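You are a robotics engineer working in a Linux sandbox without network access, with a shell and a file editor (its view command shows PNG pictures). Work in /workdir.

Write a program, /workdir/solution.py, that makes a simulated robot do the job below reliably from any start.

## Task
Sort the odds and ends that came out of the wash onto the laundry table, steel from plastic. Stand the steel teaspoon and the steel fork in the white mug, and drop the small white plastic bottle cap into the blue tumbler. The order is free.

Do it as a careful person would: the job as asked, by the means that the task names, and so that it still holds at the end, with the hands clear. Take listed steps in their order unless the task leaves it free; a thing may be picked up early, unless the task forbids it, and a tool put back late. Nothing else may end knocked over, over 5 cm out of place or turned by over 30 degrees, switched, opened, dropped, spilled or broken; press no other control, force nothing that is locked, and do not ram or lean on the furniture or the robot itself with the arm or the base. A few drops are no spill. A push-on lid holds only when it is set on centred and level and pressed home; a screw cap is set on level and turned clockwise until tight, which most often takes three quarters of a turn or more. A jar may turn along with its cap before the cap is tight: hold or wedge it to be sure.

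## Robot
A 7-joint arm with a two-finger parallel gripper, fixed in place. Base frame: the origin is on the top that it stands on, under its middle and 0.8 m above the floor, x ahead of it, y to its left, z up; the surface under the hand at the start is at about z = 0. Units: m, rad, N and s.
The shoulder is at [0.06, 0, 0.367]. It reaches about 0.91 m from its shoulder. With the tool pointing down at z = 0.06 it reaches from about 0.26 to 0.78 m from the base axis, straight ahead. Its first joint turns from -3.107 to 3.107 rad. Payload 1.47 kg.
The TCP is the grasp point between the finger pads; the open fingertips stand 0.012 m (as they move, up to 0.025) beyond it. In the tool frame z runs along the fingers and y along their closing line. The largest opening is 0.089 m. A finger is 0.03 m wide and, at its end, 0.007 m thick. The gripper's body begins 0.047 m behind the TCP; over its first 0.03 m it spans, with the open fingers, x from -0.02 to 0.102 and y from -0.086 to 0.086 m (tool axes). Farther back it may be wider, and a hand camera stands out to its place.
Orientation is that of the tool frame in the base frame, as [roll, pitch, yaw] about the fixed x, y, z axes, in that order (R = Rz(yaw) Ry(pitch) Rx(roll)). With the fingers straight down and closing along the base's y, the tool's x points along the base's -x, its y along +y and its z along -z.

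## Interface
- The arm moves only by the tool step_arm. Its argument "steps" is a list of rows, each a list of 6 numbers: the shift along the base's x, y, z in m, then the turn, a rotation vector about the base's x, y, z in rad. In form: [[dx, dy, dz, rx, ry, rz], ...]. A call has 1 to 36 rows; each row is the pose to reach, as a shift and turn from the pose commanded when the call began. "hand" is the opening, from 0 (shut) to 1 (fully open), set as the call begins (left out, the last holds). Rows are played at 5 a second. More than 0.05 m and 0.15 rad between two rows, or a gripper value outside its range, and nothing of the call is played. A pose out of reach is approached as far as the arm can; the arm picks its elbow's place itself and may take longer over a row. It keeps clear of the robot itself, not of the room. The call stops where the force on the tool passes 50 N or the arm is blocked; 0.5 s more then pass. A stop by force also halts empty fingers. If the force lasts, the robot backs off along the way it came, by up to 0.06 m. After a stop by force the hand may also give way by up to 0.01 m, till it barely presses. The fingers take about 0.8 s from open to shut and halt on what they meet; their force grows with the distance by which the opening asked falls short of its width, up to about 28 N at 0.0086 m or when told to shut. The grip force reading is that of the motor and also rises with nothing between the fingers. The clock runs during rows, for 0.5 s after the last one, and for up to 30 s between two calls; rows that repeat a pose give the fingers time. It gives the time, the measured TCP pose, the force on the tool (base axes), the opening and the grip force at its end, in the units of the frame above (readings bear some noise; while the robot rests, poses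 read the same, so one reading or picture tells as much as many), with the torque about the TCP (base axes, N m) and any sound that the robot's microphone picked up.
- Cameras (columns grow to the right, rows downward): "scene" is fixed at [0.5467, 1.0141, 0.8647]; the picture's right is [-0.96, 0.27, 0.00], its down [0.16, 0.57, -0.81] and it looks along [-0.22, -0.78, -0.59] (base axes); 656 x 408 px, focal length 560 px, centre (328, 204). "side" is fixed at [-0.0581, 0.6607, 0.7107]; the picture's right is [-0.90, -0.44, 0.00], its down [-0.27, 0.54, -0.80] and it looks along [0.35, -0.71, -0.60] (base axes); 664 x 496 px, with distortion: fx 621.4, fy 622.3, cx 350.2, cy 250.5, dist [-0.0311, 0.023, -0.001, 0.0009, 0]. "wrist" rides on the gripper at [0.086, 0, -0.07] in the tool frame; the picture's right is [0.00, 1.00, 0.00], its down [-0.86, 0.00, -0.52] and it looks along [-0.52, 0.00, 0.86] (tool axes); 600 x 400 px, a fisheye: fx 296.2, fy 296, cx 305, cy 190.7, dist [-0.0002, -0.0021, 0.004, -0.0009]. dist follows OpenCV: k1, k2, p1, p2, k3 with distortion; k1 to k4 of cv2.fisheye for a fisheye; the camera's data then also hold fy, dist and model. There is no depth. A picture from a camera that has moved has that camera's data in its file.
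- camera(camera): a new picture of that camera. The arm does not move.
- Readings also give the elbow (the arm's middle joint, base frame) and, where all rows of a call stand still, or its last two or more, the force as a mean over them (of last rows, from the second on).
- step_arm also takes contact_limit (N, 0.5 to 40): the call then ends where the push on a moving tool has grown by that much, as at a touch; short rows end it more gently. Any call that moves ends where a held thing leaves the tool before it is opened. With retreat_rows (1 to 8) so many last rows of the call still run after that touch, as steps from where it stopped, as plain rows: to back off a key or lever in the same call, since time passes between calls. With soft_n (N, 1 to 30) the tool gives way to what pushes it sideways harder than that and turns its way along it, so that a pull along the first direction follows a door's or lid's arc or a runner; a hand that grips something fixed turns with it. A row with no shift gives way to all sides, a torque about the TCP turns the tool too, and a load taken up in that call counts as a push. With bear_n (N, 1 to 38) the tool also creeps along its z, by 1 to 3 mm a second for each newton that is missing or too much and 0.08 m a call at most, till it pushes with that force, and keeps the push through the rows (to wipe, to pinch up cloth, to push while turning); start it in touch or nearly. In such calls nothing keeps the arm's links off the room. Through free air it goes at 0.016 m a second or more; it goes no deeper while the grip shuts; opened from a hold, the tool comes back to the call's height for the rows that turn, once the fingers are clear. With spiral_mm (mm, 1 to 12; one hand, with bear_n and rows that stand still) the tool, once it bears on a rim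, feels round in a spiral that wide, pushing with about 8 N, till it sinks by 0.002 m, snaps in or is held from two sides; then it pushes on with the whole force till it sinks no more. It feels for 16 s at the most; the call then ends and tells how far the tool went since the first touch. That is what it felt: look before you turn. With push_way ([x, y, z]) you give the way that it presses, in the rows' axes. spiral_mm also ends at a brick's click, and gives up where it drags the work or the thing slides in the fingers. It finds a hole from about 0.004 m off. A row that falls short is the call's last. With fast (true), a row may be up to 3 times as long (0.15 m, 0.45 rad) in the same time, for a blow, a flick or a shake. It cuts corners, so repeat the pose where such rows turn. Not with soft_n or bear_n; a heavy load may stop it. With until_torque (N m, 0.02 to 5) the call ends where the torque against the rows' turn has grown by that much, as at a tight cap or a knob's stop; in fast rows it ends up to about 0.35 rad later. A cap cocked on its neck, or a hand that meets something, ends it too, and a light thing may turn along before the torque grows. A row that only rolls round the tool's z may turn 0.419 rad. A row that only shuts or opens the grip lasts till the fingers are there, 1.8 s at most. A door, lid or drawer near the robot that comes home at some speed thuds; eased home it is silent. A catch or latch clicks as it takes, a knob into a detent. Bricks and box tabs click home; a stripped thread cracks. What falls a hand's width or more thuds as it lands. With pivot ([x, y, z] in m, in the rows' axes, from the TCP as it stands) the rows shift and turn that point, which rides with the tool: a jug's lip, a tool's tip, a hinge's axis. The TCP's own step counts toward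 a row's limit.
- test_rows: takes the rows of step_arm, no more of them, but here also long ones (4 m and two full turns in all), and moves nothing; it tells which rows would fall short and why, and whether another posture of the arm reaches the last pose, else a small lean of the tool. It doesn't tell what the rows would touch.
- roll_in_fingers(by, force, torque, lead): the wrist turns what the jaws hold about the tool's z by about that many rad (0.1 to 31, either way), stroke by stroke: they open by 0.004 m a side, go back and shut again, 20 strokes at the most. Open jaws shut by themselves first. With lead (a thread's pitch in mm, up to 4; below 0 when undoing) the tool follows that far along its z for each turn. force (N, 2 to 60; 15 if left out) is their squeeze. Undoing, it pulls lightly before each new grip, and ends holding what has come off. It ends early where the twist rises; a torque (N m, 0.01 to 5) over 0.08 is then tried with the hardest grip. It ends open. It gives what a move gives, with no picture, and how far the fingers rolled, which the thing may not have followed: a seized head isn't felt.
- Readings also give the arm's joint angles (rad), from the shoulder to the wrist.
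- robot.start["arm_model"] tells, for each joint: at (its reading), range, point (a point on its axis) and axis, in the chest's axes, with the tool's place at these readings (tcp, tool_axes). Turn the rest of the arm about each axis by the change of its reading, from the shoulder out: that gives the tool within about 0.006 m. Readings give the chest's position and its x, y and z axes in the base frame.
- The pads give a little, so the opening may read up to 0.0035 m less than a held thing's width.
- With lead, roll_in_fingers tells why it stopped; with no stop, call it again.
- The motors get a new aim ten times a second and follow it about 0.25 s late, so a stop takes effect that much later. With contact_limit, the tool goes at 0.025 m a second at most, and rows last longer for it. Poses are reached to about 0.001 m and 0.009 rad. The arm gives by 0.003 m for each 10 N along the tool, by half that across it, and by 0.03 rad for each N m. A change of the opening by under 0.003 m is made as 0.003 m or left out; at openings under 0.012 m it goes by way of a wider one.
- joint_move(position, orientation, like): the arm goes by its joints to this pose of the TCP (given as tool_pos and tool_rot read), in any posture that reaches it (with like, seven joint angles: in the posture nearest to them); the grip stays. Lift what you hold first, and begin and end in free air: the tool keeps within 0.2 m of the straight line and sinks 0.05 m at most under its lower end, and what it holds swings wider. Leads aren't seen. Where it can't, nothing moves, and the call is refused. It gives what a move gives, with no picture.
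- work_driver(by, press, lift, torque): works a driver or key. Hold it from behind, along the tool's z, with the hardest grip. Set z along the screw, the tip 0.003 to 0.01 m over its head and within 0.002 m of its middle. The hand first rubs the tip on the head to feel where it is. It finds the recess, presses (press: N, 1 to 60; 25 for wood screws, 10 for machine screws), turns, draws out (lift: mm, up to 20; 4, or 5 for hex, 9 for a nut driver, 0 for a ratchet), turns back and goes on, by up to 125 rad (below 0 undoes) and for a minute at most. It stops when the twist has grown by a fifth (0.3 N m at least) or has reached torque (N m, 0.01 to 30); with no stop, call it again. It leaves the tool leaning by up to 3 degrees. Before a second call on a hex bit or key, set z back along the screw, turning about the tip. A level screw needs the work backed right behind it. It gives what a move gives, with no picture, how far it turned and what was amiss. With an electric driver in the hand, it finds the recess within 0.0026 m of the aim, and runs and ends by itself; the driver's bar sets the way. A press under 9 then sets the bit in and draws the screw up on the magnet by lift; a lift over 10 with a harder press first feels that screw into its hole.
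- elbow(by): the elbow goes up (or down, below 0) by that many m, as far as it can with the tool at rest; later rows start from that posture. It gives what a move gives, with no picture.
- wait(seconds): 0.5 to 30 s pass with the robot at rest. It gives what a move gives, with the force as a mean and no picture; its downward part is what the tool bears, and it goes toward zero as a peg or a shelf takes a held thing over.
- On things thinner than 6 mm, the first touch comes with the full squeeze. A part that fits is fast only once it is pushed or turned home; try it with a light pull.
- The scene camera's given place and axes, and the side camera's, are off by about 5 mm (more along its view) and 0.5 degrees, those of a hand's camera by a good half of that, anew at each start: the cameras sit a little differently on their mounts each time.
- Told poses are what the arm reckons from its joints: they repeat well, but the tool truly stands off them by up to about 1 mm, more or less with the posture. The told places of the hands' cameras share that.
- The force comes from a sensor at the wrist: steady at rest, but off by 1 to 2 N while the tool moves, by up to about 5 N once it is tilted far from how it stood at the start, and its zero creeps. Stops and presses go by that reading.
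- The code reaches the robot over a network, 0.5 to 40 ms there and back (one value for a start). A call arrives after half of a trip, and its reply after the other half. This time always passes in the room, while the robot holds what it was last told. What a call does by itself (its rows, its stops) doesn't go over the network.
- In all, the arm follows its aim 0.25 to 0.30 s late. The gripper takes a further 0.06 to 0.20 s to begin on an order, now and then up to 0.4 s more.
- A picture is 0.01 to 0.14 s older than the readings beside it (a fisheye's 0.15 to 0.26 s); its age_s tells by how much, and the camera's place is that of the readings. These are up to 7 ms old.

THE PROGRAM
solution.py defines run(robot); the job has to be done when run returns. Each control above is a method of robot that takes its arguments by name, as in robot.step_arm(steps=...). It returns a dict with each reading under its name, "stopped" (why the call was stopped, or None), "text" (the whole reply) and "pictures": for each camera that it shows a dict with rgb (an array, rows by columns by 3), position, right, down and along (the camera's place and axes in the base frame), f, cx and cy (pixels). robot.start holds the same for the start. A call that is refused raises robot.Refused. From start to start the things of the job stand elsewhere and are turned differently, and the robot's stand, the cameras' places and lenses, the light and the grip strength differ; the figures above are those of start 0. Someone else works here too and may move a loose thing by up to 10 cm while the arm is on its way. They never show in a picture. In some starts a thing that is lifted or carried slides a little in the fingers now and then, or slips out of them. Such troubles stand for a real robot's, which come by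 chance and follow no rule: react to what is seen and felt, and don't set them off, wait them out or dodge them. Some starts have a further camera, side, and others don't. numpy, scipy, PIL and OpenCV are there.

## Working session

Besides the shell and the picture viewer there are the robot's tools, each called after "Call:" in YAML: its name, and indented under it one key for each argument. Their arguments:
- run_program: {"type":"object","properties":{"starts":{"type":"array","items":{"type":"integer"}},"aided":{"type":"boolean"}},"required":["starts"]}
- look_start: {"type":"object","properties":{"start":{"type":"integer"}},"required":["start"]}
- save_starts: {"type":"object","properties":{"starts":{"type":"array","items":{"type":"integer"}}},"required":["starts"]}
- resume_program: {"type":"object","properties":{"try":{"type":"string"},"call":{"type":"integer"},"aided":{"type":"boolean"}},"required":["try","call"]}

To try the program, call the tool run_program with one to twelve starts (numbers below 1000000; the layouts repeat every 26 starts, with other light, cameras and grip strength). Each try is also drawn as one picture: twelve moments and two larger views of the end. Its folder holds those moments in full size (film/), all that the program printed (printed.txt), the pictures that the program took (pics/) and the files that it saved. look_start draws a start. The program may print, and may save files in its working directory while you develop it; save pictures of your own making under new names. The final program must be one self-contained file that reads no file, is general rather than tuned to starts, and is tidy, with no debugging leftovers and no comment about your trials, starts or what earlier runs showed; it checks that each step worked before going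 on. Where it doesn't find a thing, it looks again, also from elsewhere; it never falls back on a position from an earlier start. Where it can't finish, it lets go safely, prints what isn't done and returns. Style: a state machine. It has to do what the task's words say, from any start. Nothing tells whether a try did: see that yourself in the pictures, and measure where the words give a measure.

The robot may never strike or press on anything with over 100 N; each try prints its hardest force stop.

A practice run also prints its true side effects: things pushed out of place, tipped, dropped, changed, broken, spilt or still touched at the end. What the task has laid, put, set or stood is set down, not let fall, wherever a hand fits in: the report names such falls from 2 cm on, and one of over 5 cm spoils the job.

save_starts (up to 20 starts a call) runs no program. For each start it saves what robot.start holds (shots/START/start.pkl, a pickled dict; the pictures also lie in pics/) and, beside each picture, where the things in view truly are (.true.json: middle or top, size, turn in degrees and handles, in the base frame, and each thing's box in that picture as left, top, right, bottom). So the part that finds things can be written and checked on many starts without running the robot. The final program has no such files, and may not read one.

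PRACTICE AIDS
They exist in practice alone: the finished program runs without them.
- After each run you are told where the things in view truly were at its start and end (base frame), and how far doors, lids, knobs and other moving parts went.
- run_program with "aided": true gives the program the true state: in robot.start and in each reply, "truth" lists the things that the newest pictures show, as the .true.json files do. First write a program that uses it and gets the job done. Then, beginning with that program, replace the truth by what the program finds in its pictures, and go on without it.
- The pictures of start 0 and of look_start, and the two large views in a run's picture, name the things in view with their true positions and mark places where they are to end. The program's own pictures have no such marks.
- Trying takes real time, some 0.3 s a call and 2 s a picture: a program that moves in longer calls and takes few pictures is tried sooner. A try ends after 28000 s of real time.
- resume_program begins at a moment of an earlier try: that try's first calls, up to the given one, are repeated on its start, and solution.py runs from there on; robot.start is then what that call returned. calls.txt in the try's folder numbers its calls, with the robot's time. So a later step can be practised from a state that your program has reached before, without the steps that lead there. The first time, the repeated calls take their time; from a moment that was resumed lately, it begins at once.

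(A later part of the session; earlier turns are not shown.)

View /tmp/m_scene0.png

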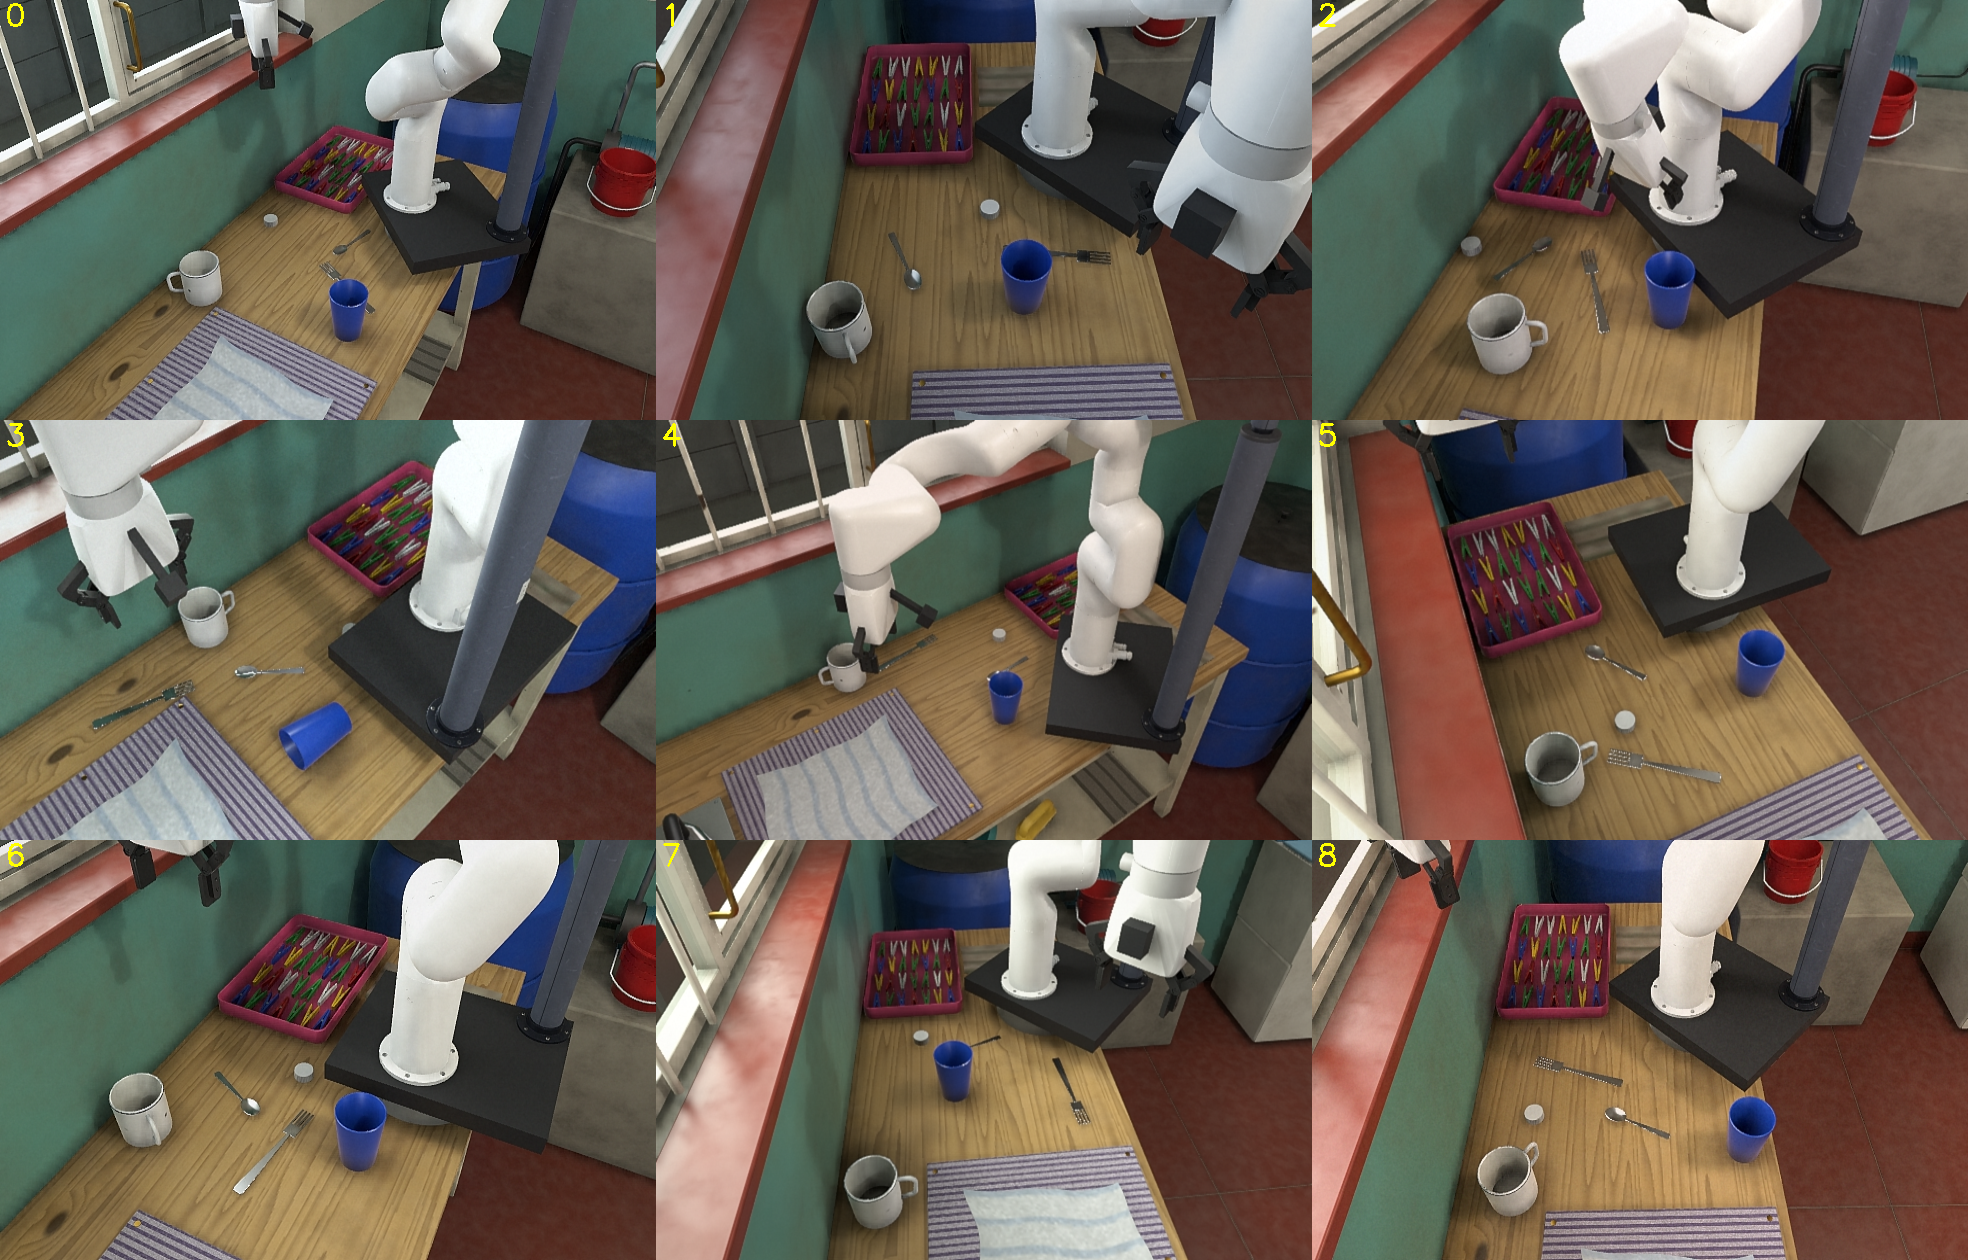

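View /tmp/m_scene1.png

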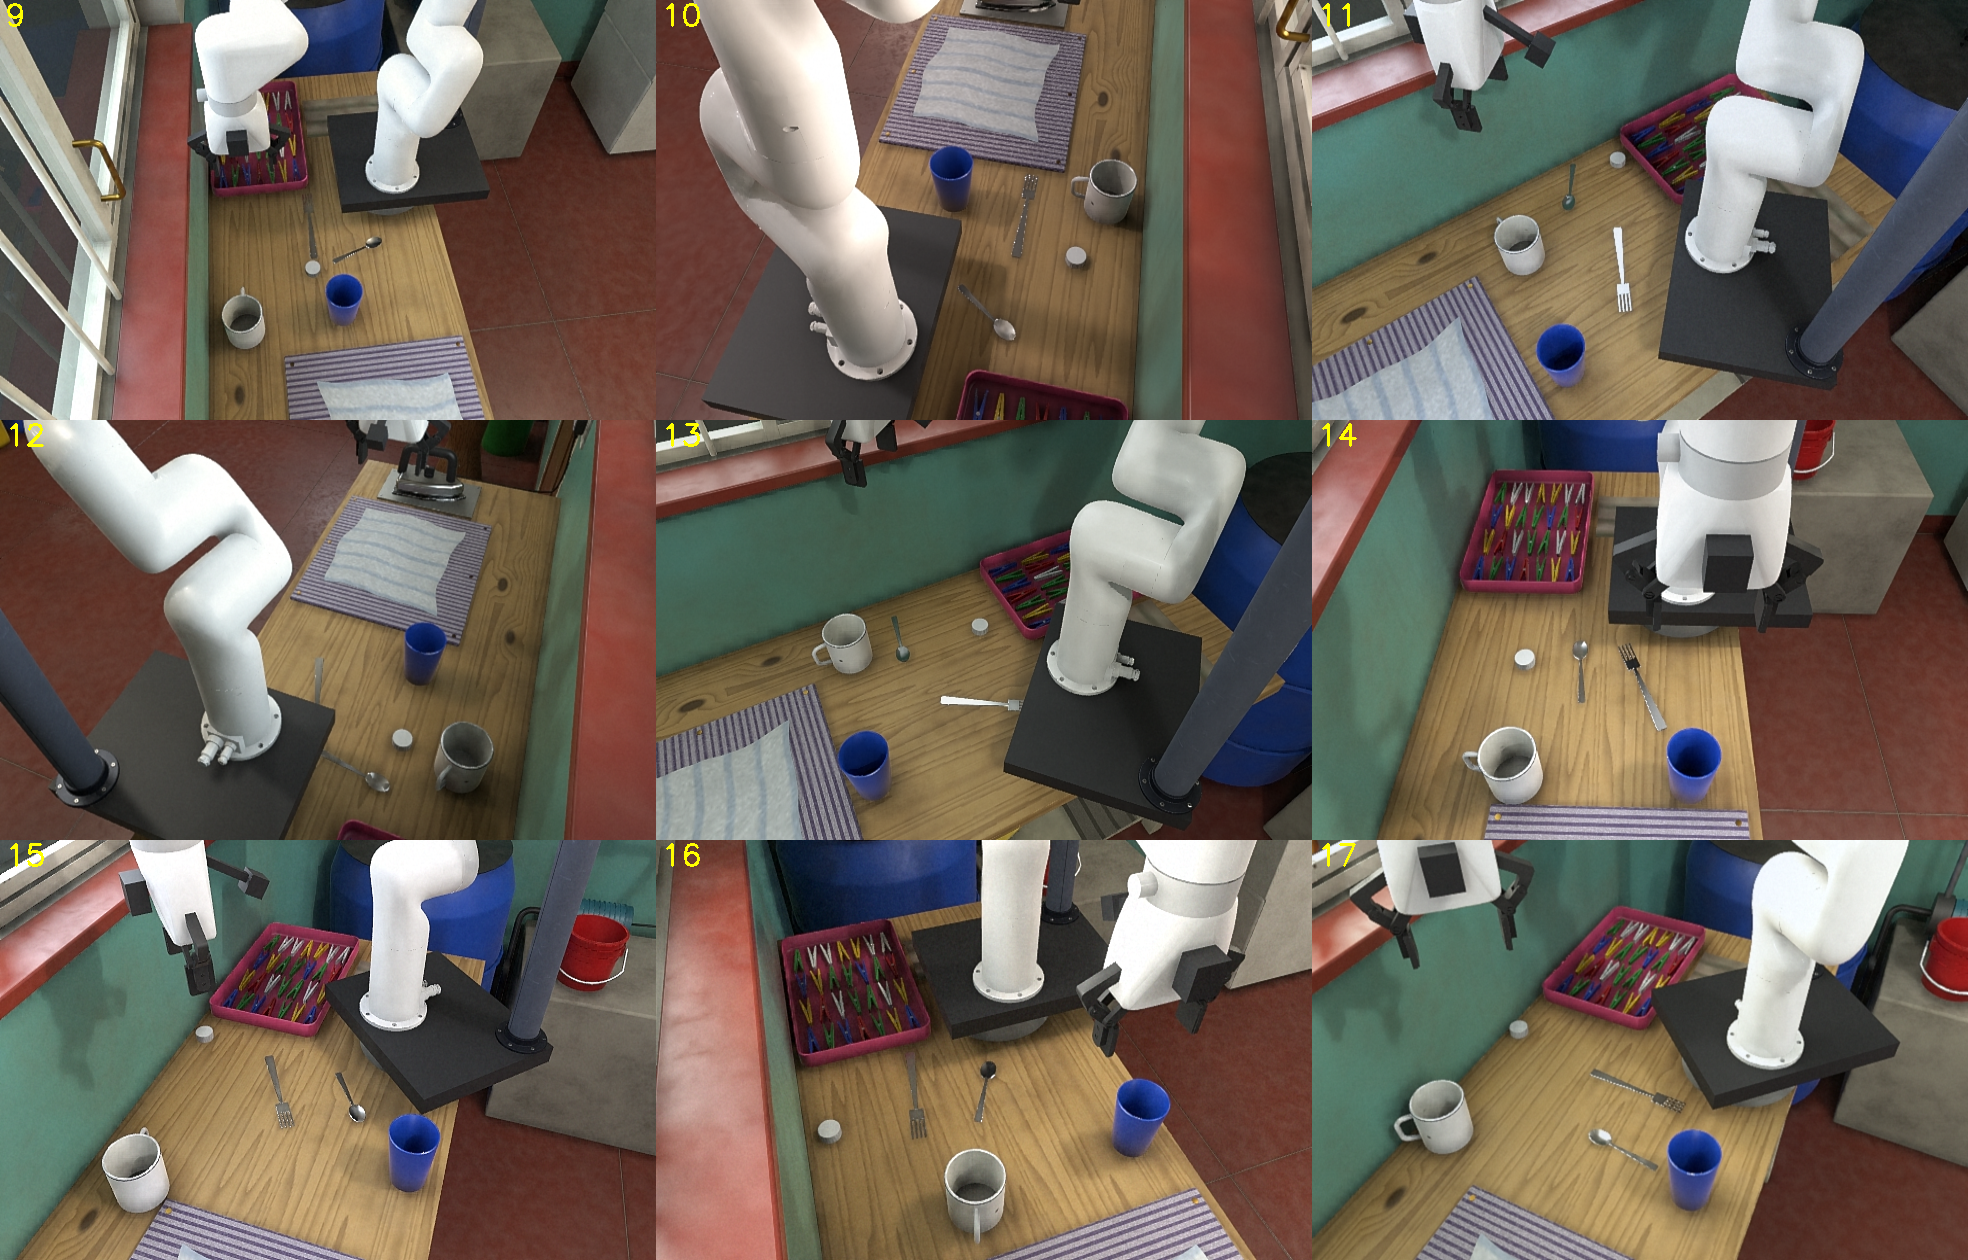

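View /tmp/m_scene2.png

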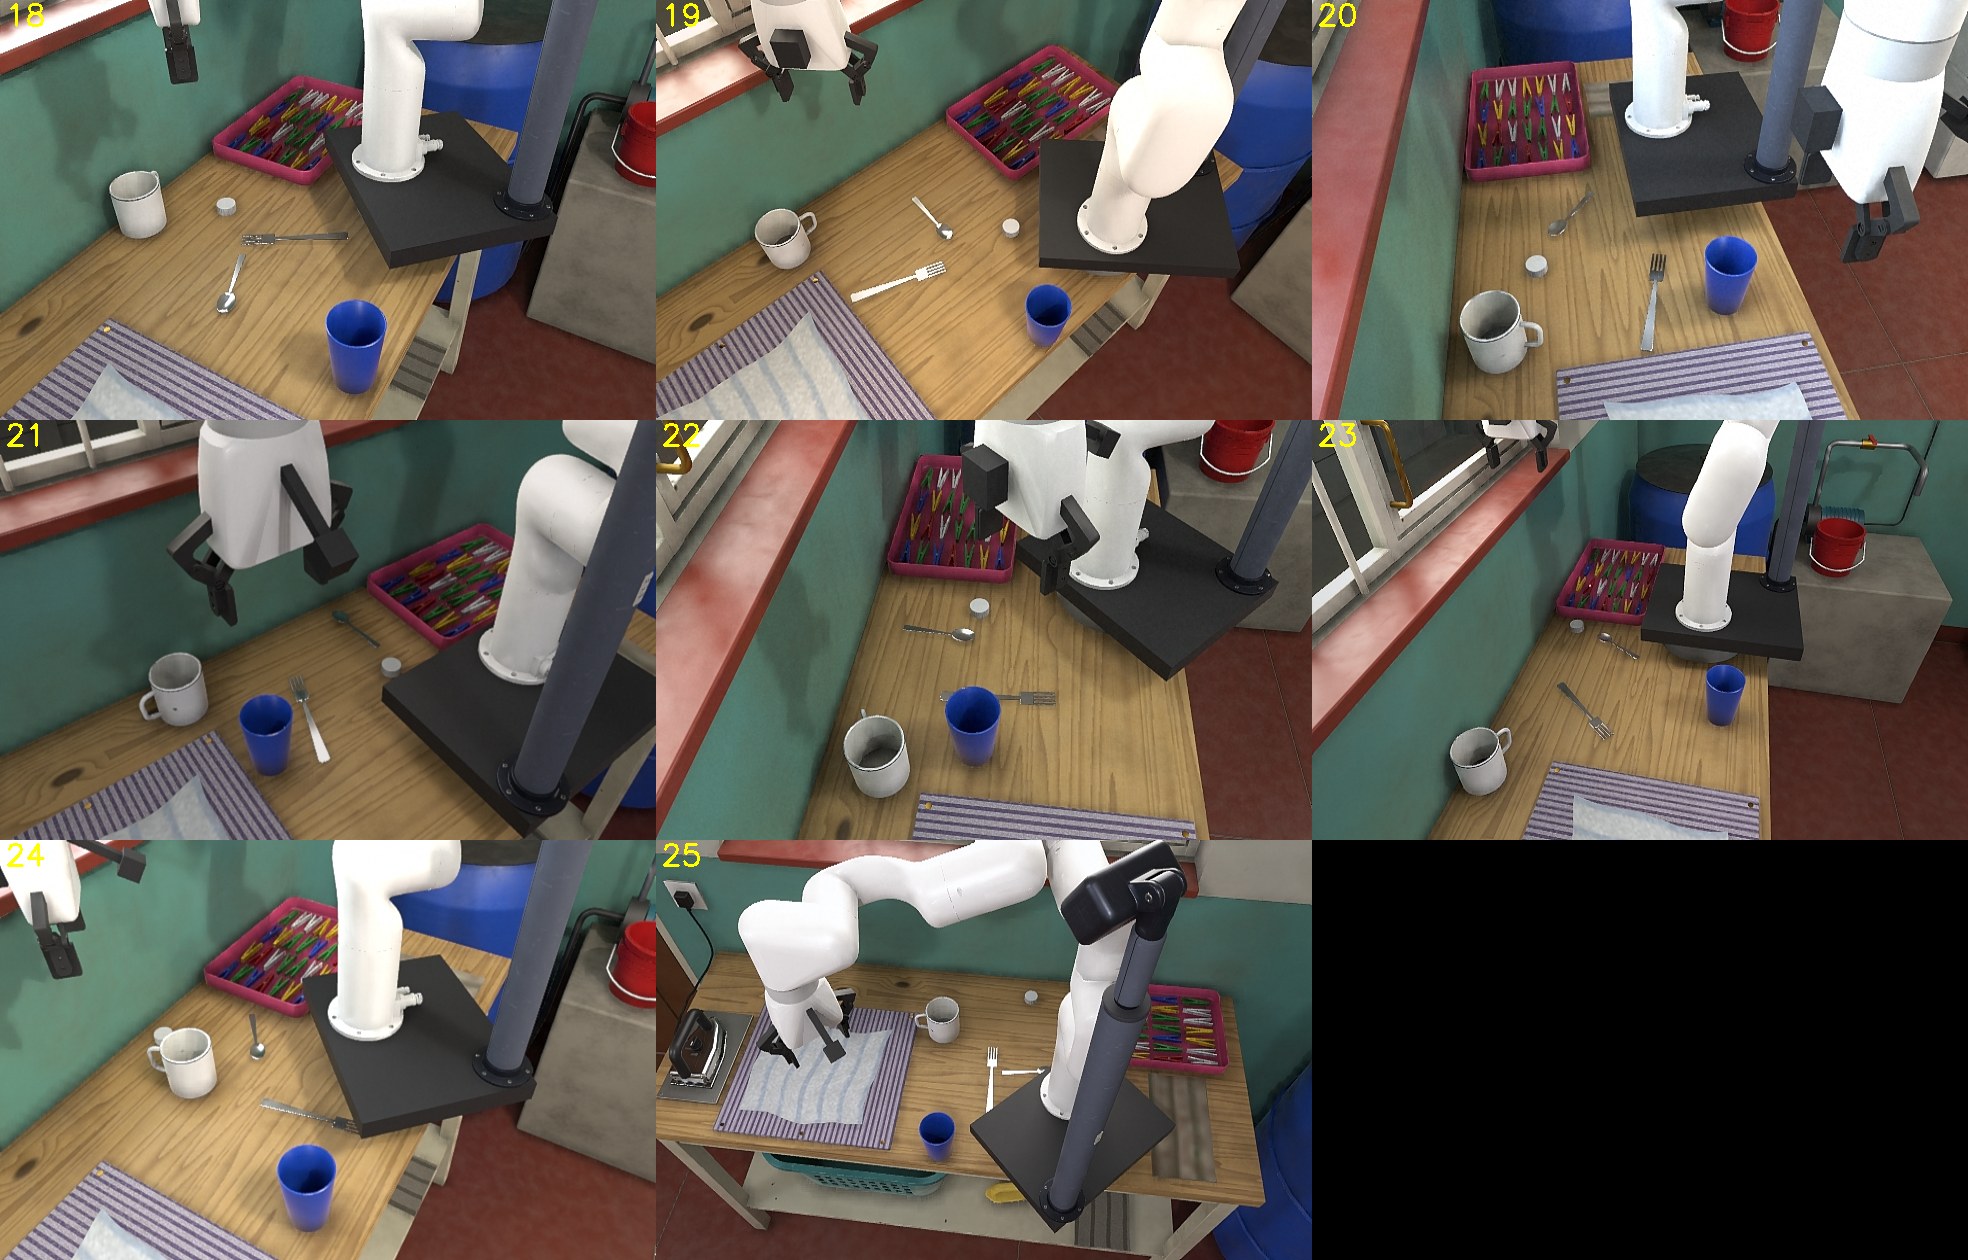

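```bash
cd /workdir; ls
```

```text
pics
shots
start0
tab.py
```

View /tmp/m_wrist0.png

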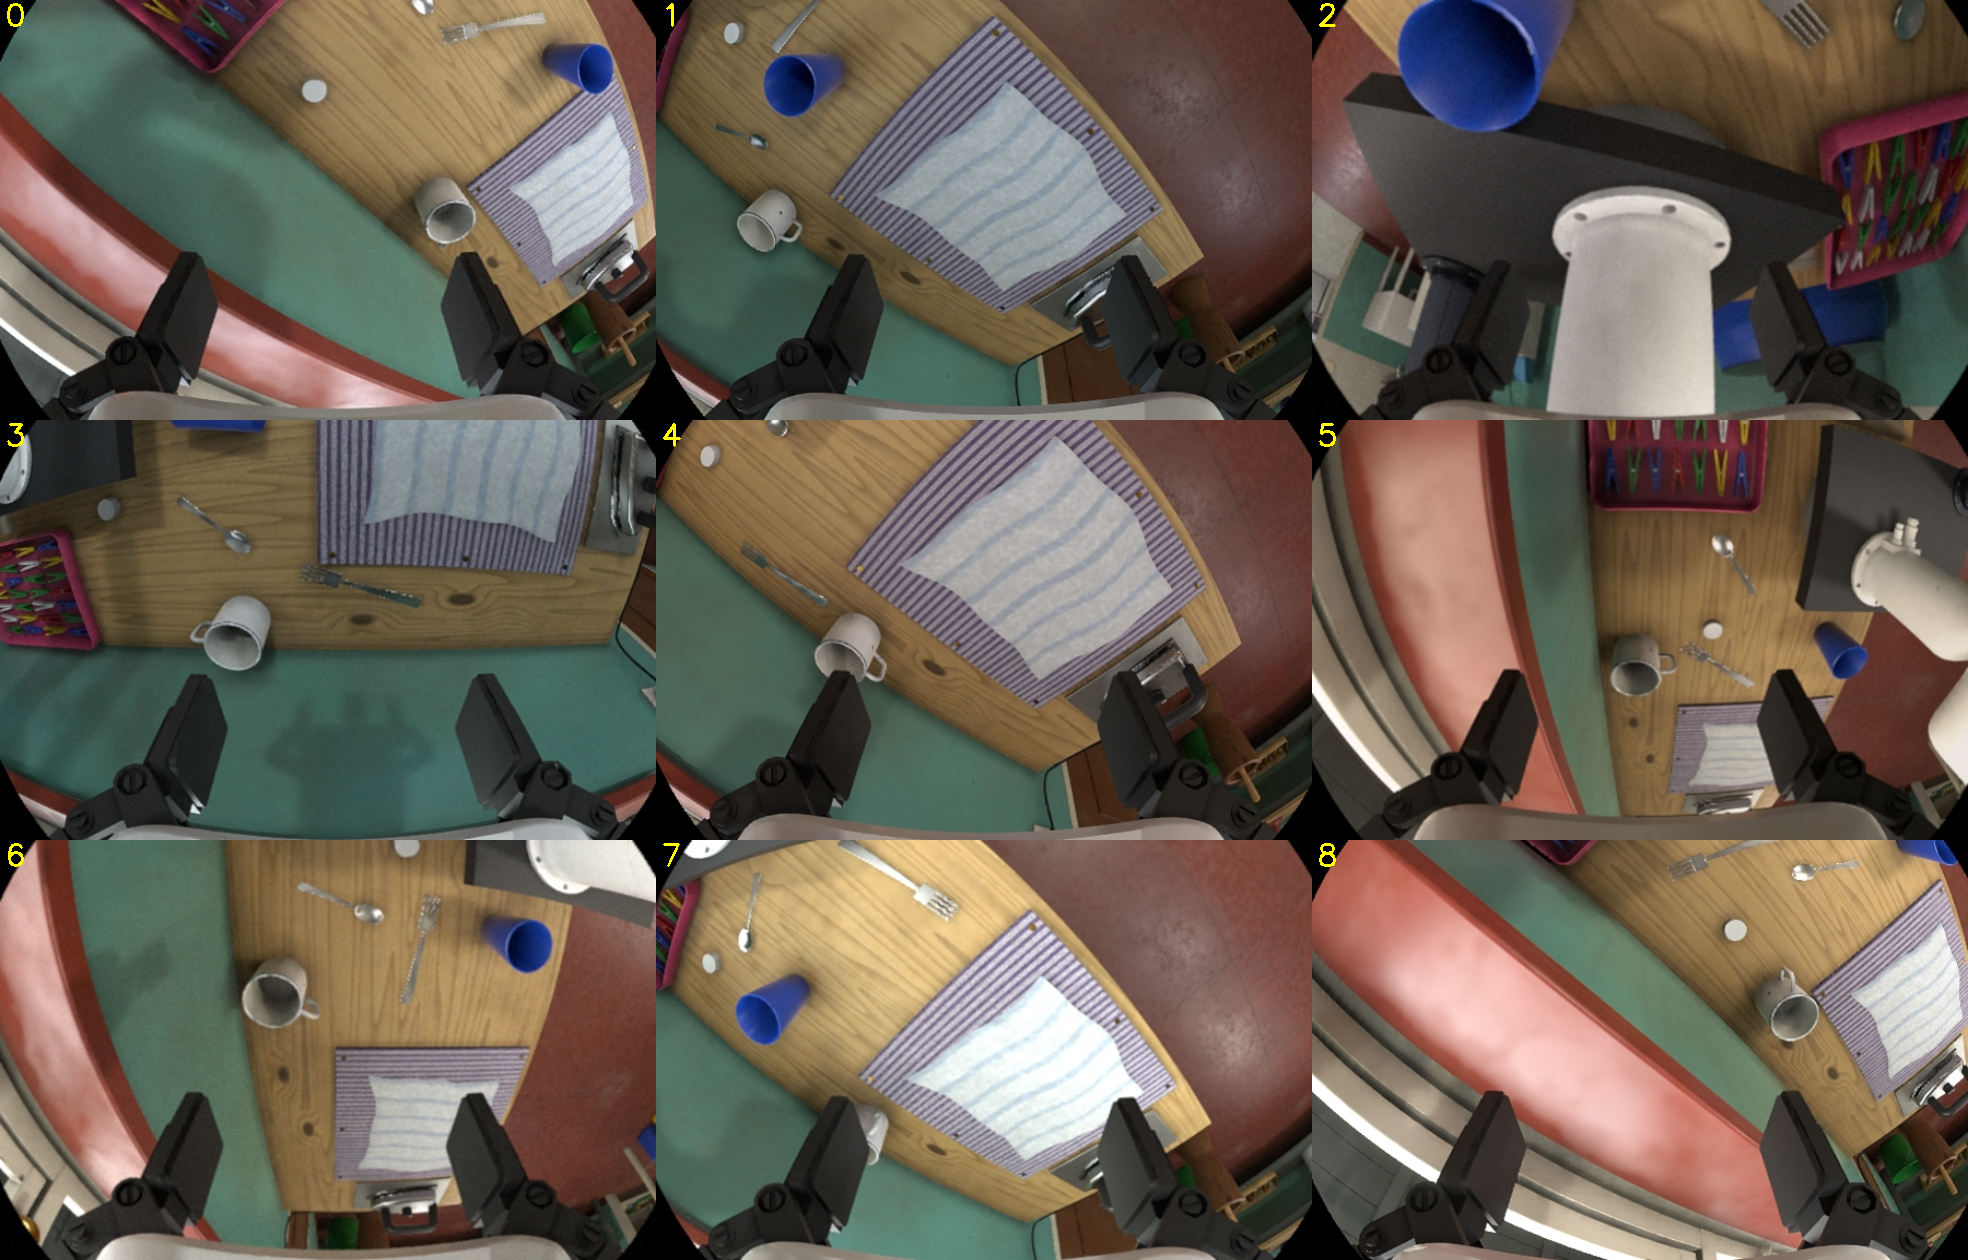

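Call:
look_start:
  start: 3

```text
time: 0.0
tool_pos: [0.2146, 0.4546, 0.3574]
tool_rot: [-3.142, 0.0, 3.141]
contact_force: [0.0, 0.0, 0.0]
moment: [0.0, 0.0, 0.0]
grip_width: 0.0888
grasp_force: 0.0
joint angles: [1.143, 0.016, 0.099, 1.936, -0.002, 1.19, -1.899]
elbow: [0.0791, 0.0538, 0.659]
chest position: [0.0, -0.0001, 0.3669]
chest axes: [[1.0, 0.0004, 0.0], [-0.0004, 1.0, 0.0], [0.0, 0.0, 1.0]]
pictures: runs/003_start3/pics/000_scene.png, runs/003_start3/pics/000_wrist.png, runs/003_start3/pics/000_side.png
```

Call:
save_starts:
  starts: [26,27,28,29,30,31,32,33,34,35,36,37,38,39,40,41,42,43,44,45]

```text
shots/26: start.pkl, pics/000_scene.true.json, pics/000_wrist.true.json, pics/000_side.true.json
shots/27: start.pkl, pics/000_scene.true.json, pics/000_wrist.true.json, pics/000_side.true.json
shots/28: start.pkl, pics/000_scene.true.json, pics/000_wrist.true.json, pics/000_side.true.json
shots/29: start.pkl, pics/000_scene.true.json, pics/000_wrist.true.json, pics/000_side.true.json
shots/30: start.pkl, pics/000_scene.true.json, pics/000_wrist.true.json, pics/000_side.true.json
shots/31: start.pkl, pics/000_scene.true.json, pics/000_wrist.true.json, pics/000_side.true.json
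shots/32: start.pkl, pics/000_scene.true.json, pics/000_wrist.true.json, pics/000_side.true.json
shots/33: start.pkl, pics/000_scene.true.json, pics/000_wrist.true.json, pics/000_side.true.json
shots/34: start.pkl, pics/000_scene.true.json, pics/000_wrist.true.json, pics/000_side.true.json
shots/35: start.pkl, pics/000_scene.true.json, pics/000_wrist.true.json, pics/000_side.true.json
start 36: the simulator could not run this start; take another
shots/37: start.pkl, pics/000_scene.true.json, pics/000_wrist.true.json, pics/000_side.true.json
shots/38: start.pkl, pics/000_scene.true.json, pics/000_wrist.true.json, pics/000_side.true.json
shots/39: start.pkl, pics/000_scene.true.json, pics/000_wrist.true.json, pics/000_side.true.json
shots/40: start.pkl, pics/000_scene.true.json, pics/000_wrist.true.json, pics/000_side.true.json
shots/41: start.pkl, pics/000_scene.true.json, pics/000_wrist.true.json, pics/000_side.true.json
shots/42: start.pkl, pics/000_scene.true.json, pics/000_wrist.true.json, pics/000_side.true.json
shots/43: start.pkl, pics/000_scene.true.json, pics/000_wrist.true.json, pics/000_side.true.json
shots/44: start.pkl, pics/000_scene.true.json, pics/000_wrist.true.json, pics/000_side.true.json
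shots/45: start.pkl, pics/000_scene.true.json, pics/000_wrist.true.json, pics/000_side.true.json
```

Call:
save_starts:
  starts: [46,47,48,49,50,51,55,81,107,1000,1001,1002,1003,1004,1005,1006,1007,1008,1009,1010]

```text
shots/46: start.pkl, pics/000_scene.true.json, pics/000_wrist.true.json, pics/000_side.true.json
shots/47: start.pkl, pics/000_scene.true.json, pics/000_wrist.true.json, pics/000_side.true.json
shots/48: start.pkl, pics/000_scene.true.json, pics/000_wrist.true.json, pics/000_side.true.json
shots/49: start.pkl, pics/000_scene.true.json, pics/000_wrist.true.json, pics/000_side.true.json
shots/50: start.pkl, pics/000_scene.true.json, pics/000_wrist.true.json, pics/000_side.true.json
shots/51: start.pkl, pics/000_scene.true.json, pics/000_wrist.true.json, pics/000_side.true.json
shots/55: start.pkl, pics/000_scene.true.json, pics/000_wrist.true.json, pics/000_side.true.json
shots/81: start.pkl, pics/000_scene.true.json, pics/000_wrist.true.json, pics/000_side.true.json
shots/107: start.pkl, pics/000_scene.true.json, pics/000_wrist.true.json, pics/000_side.true.json
shots/1000: start.pkl, pics/000_scene.true.json, pics/000_wrist.true.json, pics/000_side.true.json
shots/1001: start.pkl, pics/000_scene.true.json, pics/000_wrist.true.json, pics/000_side.true.json
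shots/1002: start.pkl, pics/000_scene.true.json, pics/000_wrist.true.json, pics/000_side.true.json
shots/1003: start.pkl, pics/000_scene.true.json, pics/000_wrist.true.json, pics/000_side.true.json
shots/1004: start.pkl, pics/000_scene.true.json, pics/000_wrist.true.json, pics/000_side.true.json
shots/1005: start.pkl, pics/000_scene.true.json, pics/000_wrist.true.json, pics/000_side.true.json
shots/1006: start.pkl, pics/000_scene.true.json, pics/000_wrist.true.json, pics/000_side.true.json
shots/1007: start.pkl, pics/000_scene.true.json, pics/000_wrist.true.json, pics/000_side.true.json
shots/1008: start.pkl, pics/000_scene.true.json, pics/000_wrist.true.json, pics/000_side.true.json
shots/1009: start.pkl, pics/000_scene.true.json, pics/000_wrist.true.json, pics/000_side.true.json
shots/1010: start.pkl, pics/000_scene.true.json, pics/000_wrist.true.json, pics/000_side.true.json
```

```bash
cd /workdir; cat > dev.py <<'E'
import json,pickle,glob,os,numpy as np
def starts(): return sorted(int(d) for d in os.listdir('/workdir/shots'))
def load(s):
    st=pickle.load(open(f'/workdir/shots/{s}/start.pkl','rb'))
    th={}
    for f in glob.glob(f'/workdir/shots/{s}/pics/*.true.json'):
        for t in json.load(open(f))['things']:
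            th[t['name']]=t
    return st,th
E
python3 - <<'E'
from dev import *
for s in sorted(starts(),key=lambda s:(s%26,s)):
    st,th=load(s)
    if s%26 in (0,2,3,12,13,14): print(s,s%26,st['tool_pos'],[th[n]['centre'] for n in('fork','teaspoon','bottle cap','plastic tumbler') if n in th], np.round(st['pictures']['scene']['position'],2), len(st['pictures']))
print([ (s,load(s)[1]['plastic tumbler']) for s in (3,)])
print([s for s in starts() if load(s)[1]['plastic tumbler']['centre'][2]<0.05])
for s in (0,1,2,3,29,55):
    st,_=load(s); p=st['pictures']['wrist']; print({k:v for k,v in p.items() if k in('f','cx','cy','dist')},p['rgb'].shape)
print(load(3)[0]['arm_model'])
E
```

```text
0 0 [0.3794, -0.0978, 0.401] [[0.26, 0.148, 0.002], [0.202, 0.006, 0.002], [0.38, -0.122, 0.008], [0.295, 0.268, 0.053]] [0.55 1.01 0.86] 3
26 0 [0.3854, 0.0682, 0.4216] [[0.26, 0.148, 0.002], [0.202, 0.006, 0.002], [0.38, -0.122, 0.008], [0.295, 0.268, 0.053]] [0.05 0.77 0.61] 3
2 2 [0.1497, 0.024, 0.1882] [[0.248, 0.006, 0.002], [0.323, -0.124, 0.002], [0.394, -0.197, 0.008], [0.174, 0.118, 0.053]] [0.51 0.59 0.72] 3
28 2 [0.1498, 0.0242, 0.1883] [[0.248, 0.006, 0.002], [0.323, -0.124, 0.002], [0.394, -0.197, 0.008], [0.174, 0.118, 0.053]] [0.49 0.44 0.85] 3
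3 3 [0.2146, 0.4546, 0.3574] [[0.328, 0.494, 0.002], [0.225, 0.286, 0.002], [0.18, 0.115, 0.008], [0.059, 0.315, 0.032]] [-0.28  0.6   0.88] 3
29 3 [0.3696, 0.2814, 0.3619] [[0.328, 0.494, 0.002], [0.225, 0.286, 0.002], [0.18, 0.115, 0.008], [0.059, 0.315, 0.032]] [0.21 0.76 0.92] 3
55 3 [0.4288, 0.3086, 0.423] [[0.328, 0.494, 0.002], [0.225, 0.286, 0.002], [0.18, 0.115, 0.008], [0.059, 0.315, 0.032]] [-0.02  0.77  0.88] 3
81 3 [0.2671, 0.3141, 0.3601] [[0.328, 0.494, 0.002], [0.225, 0.286, 0.002], [0.18, 0.115, 0.008], [0.059, 0.315, 0.032]] [-0.15  0.82  0.79] 3
107 3 [0.3436, 0.2128, 0.413] [[0.328, 0.494, 0.002], [0.225, 0.286, 0.002], [0.18, 0.115, 0.008], [0.059, 0.315, 0.032]] [0.29 0.86 0.82] 3
12 12 [0.4505, -0.1072, 0.3641] [[0.215, -0.065, 0.002], [0.101, -0.179, 0.002], [0.181, -0.24, 0.008], [0.335, -0.229, 0.053]] [-0.3  -0.29  0.8 ] 3
38 12 [0.446, -0.1244, 0.3164] [[0.215, -0.065, 0.002], [0.101, -0.179, 0.002], [0.181, -0.24, 0.008], [0.335, -0.229, 0.053]] [-0.6  -0.22  1.02] 3
1000 12 [0.1949, -0.3395, 0.3595] [[0.215, -0.065, 0.002], [0.101, -0.179, 0.002], [0.181, -0.24, 0.008], [0.335, -0.229, 0.053]] [ 0.79 -0.37  0.6 ] 3
13 13 [0.419, -0.0119, 0.4119] [[0.21, 0.066, 0.002], [0.438, -0.021, 0.002], [0.286, -0.101, 0.008], [0.345, 0.272, 0.053]] [0.06 0.55 0.79] 3
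39 13 [0.4484, 0.1149, 0.3187] [[0.21, 0.066, 0.002], [0.438, -0.021, 0.002], [0.286, -0.101, 0.008], [0.345, 0.272, 0.053]] [0.31 0.58 0.78] 3
1001 13 [0.4315, 0.0005, 0.3564] [[0.21, 0.066, 0.002], [0.438, -0.021, 0.002], [0.286, -0.101, 0.008], [0.345, 0.272, 0.053]] [0.61 0.59 0.65] 3
14 14 [0.4134, -0.0062, 0.4126] [[0.215, -0.07, 0.002], [0.189, -0.179, 0.002], [0.172, -0.28, 0.008], [0.393, 0.004, 0.053]] [ 0.75 -0.07  0.78] 3
40 14 [0.4611, 0.0327, 0.3205] [[0.215, -0.07, 0.002], [0.189, -0.179, 0.002], [0.172, -0.28, 0.008], [0.393, 0.004, 0.053]] [0.38 0.57 0.61] 3
1002 14 [0.0926, -0.3451, 0.3458] [[0.215, -0.07, 0.002], [0.189, -0.179, 0.002], [0.172, -0.28, 0.008], [0.393, 0.004, 0.053]] [0.5  0.41 0.72] 3
[(3, {'name': 'plastic tumbler', 'centre': [0.059, 0.315, 0.032], 'size': [0.074, 0.075, 0.105], 'yaw': 172.0, 'tilt': 86, 'foot_top_z': [-0.023, 0.086], 'box': [279, 274, 352, 340]})]
[3, 29, 55, 81, 107]
{'f': 296.2, 'cx': 305.0, 'cy': 190.7, 'dist': array([-0.0002, -0.0021,  0.004 , -0.0009])} (400, 600, 3)
{'f': 296.2, 'cx': 305.0, 'cy': 190.7, 'dist': array([-0.0002, -0.0021,  0.004 , -0.0009])} (400, 600, 3)
{'f': 296.2, 'cx': 305.0, 'cy': 190.7, 'dist': array([-0.0002, -0.0021,  0.004 , -0.0009])} (400, 600, 3)
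{'f': 296.2, 'cx': 305.0, 'cy': 190.7, 'dist': array([-0.0002, -0.0021,  0.004 , -0.0009])} (400, 600, 3)
{'f': 296.2, 'cx': 305.0, 'cy': 190.7, 'dist': array([-0.0002, -0.0021,  0.004 , -0.0009])} (400, 600, 3)
{'f': 296.2, 'cx': 305.0, 'cy': 190.7, 'dist': array([-0.0002, -0.0021,  0.004 , -0.0009])} (400, 600, 3)
{'at': [1.14337, 0.01606, 0.09966, 1.93505, -0.00192, 1.19031, -1.89839], 'range': [[-3.05433, 3.05433], [-2.02458, 2.05949], [-3.05433, 3.05433], [-0.05236, 3.15905], [-3.05433, 3.05433], [-1.65806, 3.10669], [-3.05433, 3.05433]], 'point': [[0.06, 0.0, 0.0], [0.06, 0.0, 0.0], [0.0619, 0.0043, 0.293], [0.0789, 0.054, 0.2922], [0.1904, 0.3823, 0.237], [0.1904, 0.3823, 0.237], [0.2149, 0.4543, 0.14]], 'axis': [[0.0, 0.0, 1.0], [-0.91, 0.4146, 0.0], [0.0067, 0.0146, 0.9999], [-0.9467, 0.322, 0.0016], [0.2985, 0.8793, -0.3711], [-0.947, 0.3214, -0.0001], [0.0002, 0.0003, -1.0]], 'slides': [False, False, False, False, False, False, False], 'tcp': [0.2149, 0.4544, -0.0098], 'tool_axes': [[-1.0, -0.0004, -0.0002], [-0.0004, 1.0, 0.0003], [0.0002, 0.0003, -1.0]]}
```

```bash
cd /workdir; cat >> dev.py <<'E'
import cv2
def project(c,P):
    d=np.asarray(P,float)-c['position']
    x,y,z=d@c['right'],d@c['down'],d@c['along']
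    k=c.get('dist',np.zeros(5))
    if c.get('model')=='fisheye':
        r=np.hypot(x,y)+1e-12; t=np.arctan2(r,z); t2=t*t
        s=t*(1+t2*(k[0]+t2*(k[1]+t2*(k[2]+t2*k[3]))))/r
        a,b=x*s,y*s
    else:
        z=np.maximum(z,1e-3); a,b=x/z,y/z; r2=a*a+b*b
        g=1+r2*(k[0]+r2*(k[1]+r2*k[4]))
        a,b=a*g+2*k[2]*a*b+k[3]*(r2+2*a*a),b*g+k[2]*(r2+2*b*b)+2*k[3]*a*b
    return np.stack([c['cx']+c['f']*a,c['cy']+c.get('fy',c['f'])*b],-1)
def ortho(c,x0,x1,y0,y1,res,z=0):
    xs=np.arange(x1,x0,-res); ys=np.arange(y1,y0,-res)
    X,Y=np.meshgrid(xs,ys,indexing='ij')
    uv=project(c,np.stack([X,Y,X*0+z],-1)).astype(np.float32)
    return cv2.remap(c['rgb'],uv[...,0],uv[...,1],cv2.INTER_LINEAR)
def grid(im,x1,y1,res,step=0.05):
    im=np.ascontiguousarray(im)
    for k in range(-30,30):
        r=int(round((x1-k*step)/res)); c=int(round((y1-k*step)/res))
        col=(0,255,255) if k==0 else (0,160,0)
        if 0<=r<im.shape[0]: im[r,::3]=col; cv2.putText(im,'%.2f'%(k*step),(0,r),0,0.35,(255,255,0))
        if 0<=c<im.shape[1]: im[::3,c]=col; cv2.putText(im,'%.2f'%(k*step),(c,10),0,0.3,(255,255,0))
    return im
def save(fn,im): cv2.imwrite(fn,cv2.cvtColor(np.ascontiguousarray(im),cv2.COLOR_RGB2BGR))
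def tile(ims,n):
    ims=list(ims)
    while len(ims)%n: ims.append(ims[0]*0)
    return np.vstack([np.hstack(ims[i:i+n]) for i in range(0,len(ims),n)])
E
python3 - <<'E'
from dev import *
ims=[]
for s in (0,9,12,19,25,5):
    st,th=load(s)
    ims.append(grid(ortho(st['pictures']['scene'],-0.25,0.25,-0.25,0.3,0.001,0.1),0.25,0.3,0.001))
save('/tmp/a.png',tile(ims,3))
E
```

```text
(no output)
```

View /tmp/a.png

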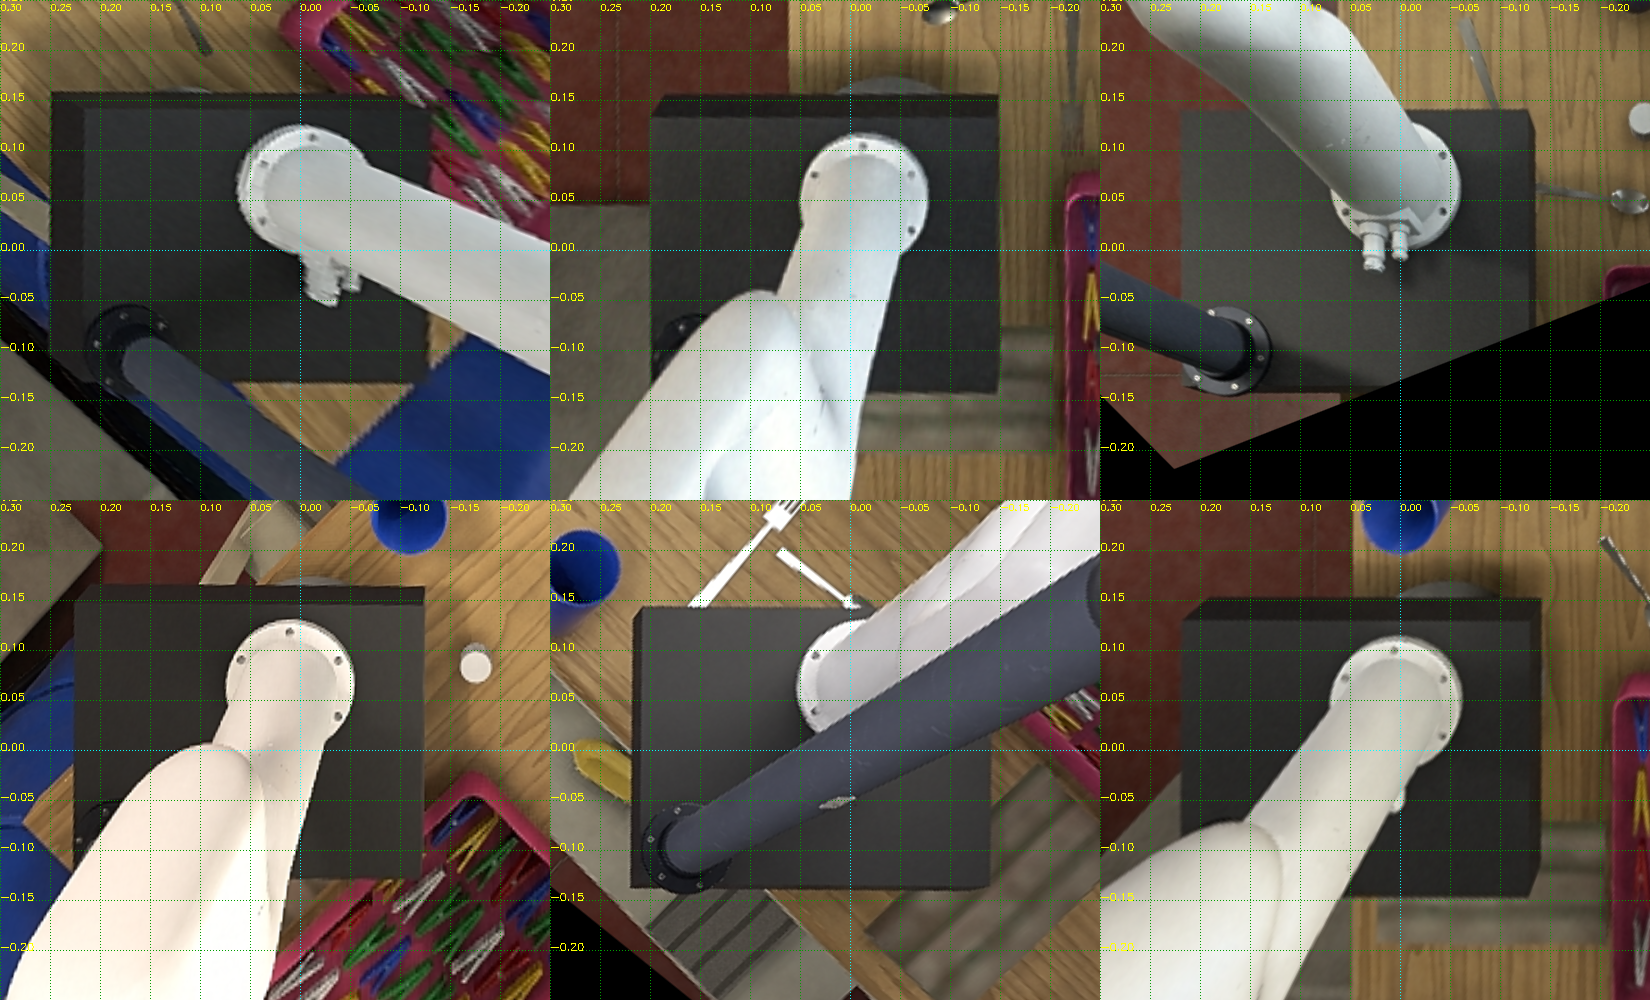

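```bash
cd /workdir; python3 - <<'E'
from dev import *
ims=[]
for s,c in ((0,'scene'),(0,'wrist'),(5,'scene'),(5,'wrist'),(3,'scene'),(3,'wrist')):
    st,th=load(s)
    ims.append(grid(ortho(st['pictures'][c],-0.3,0.8,-0.65,0.65,0.002,0.),0.8,0.65,0.002,0.1))
save('/tmp/a.png',tile(ims,3))
E
```

```text
(no output)
```

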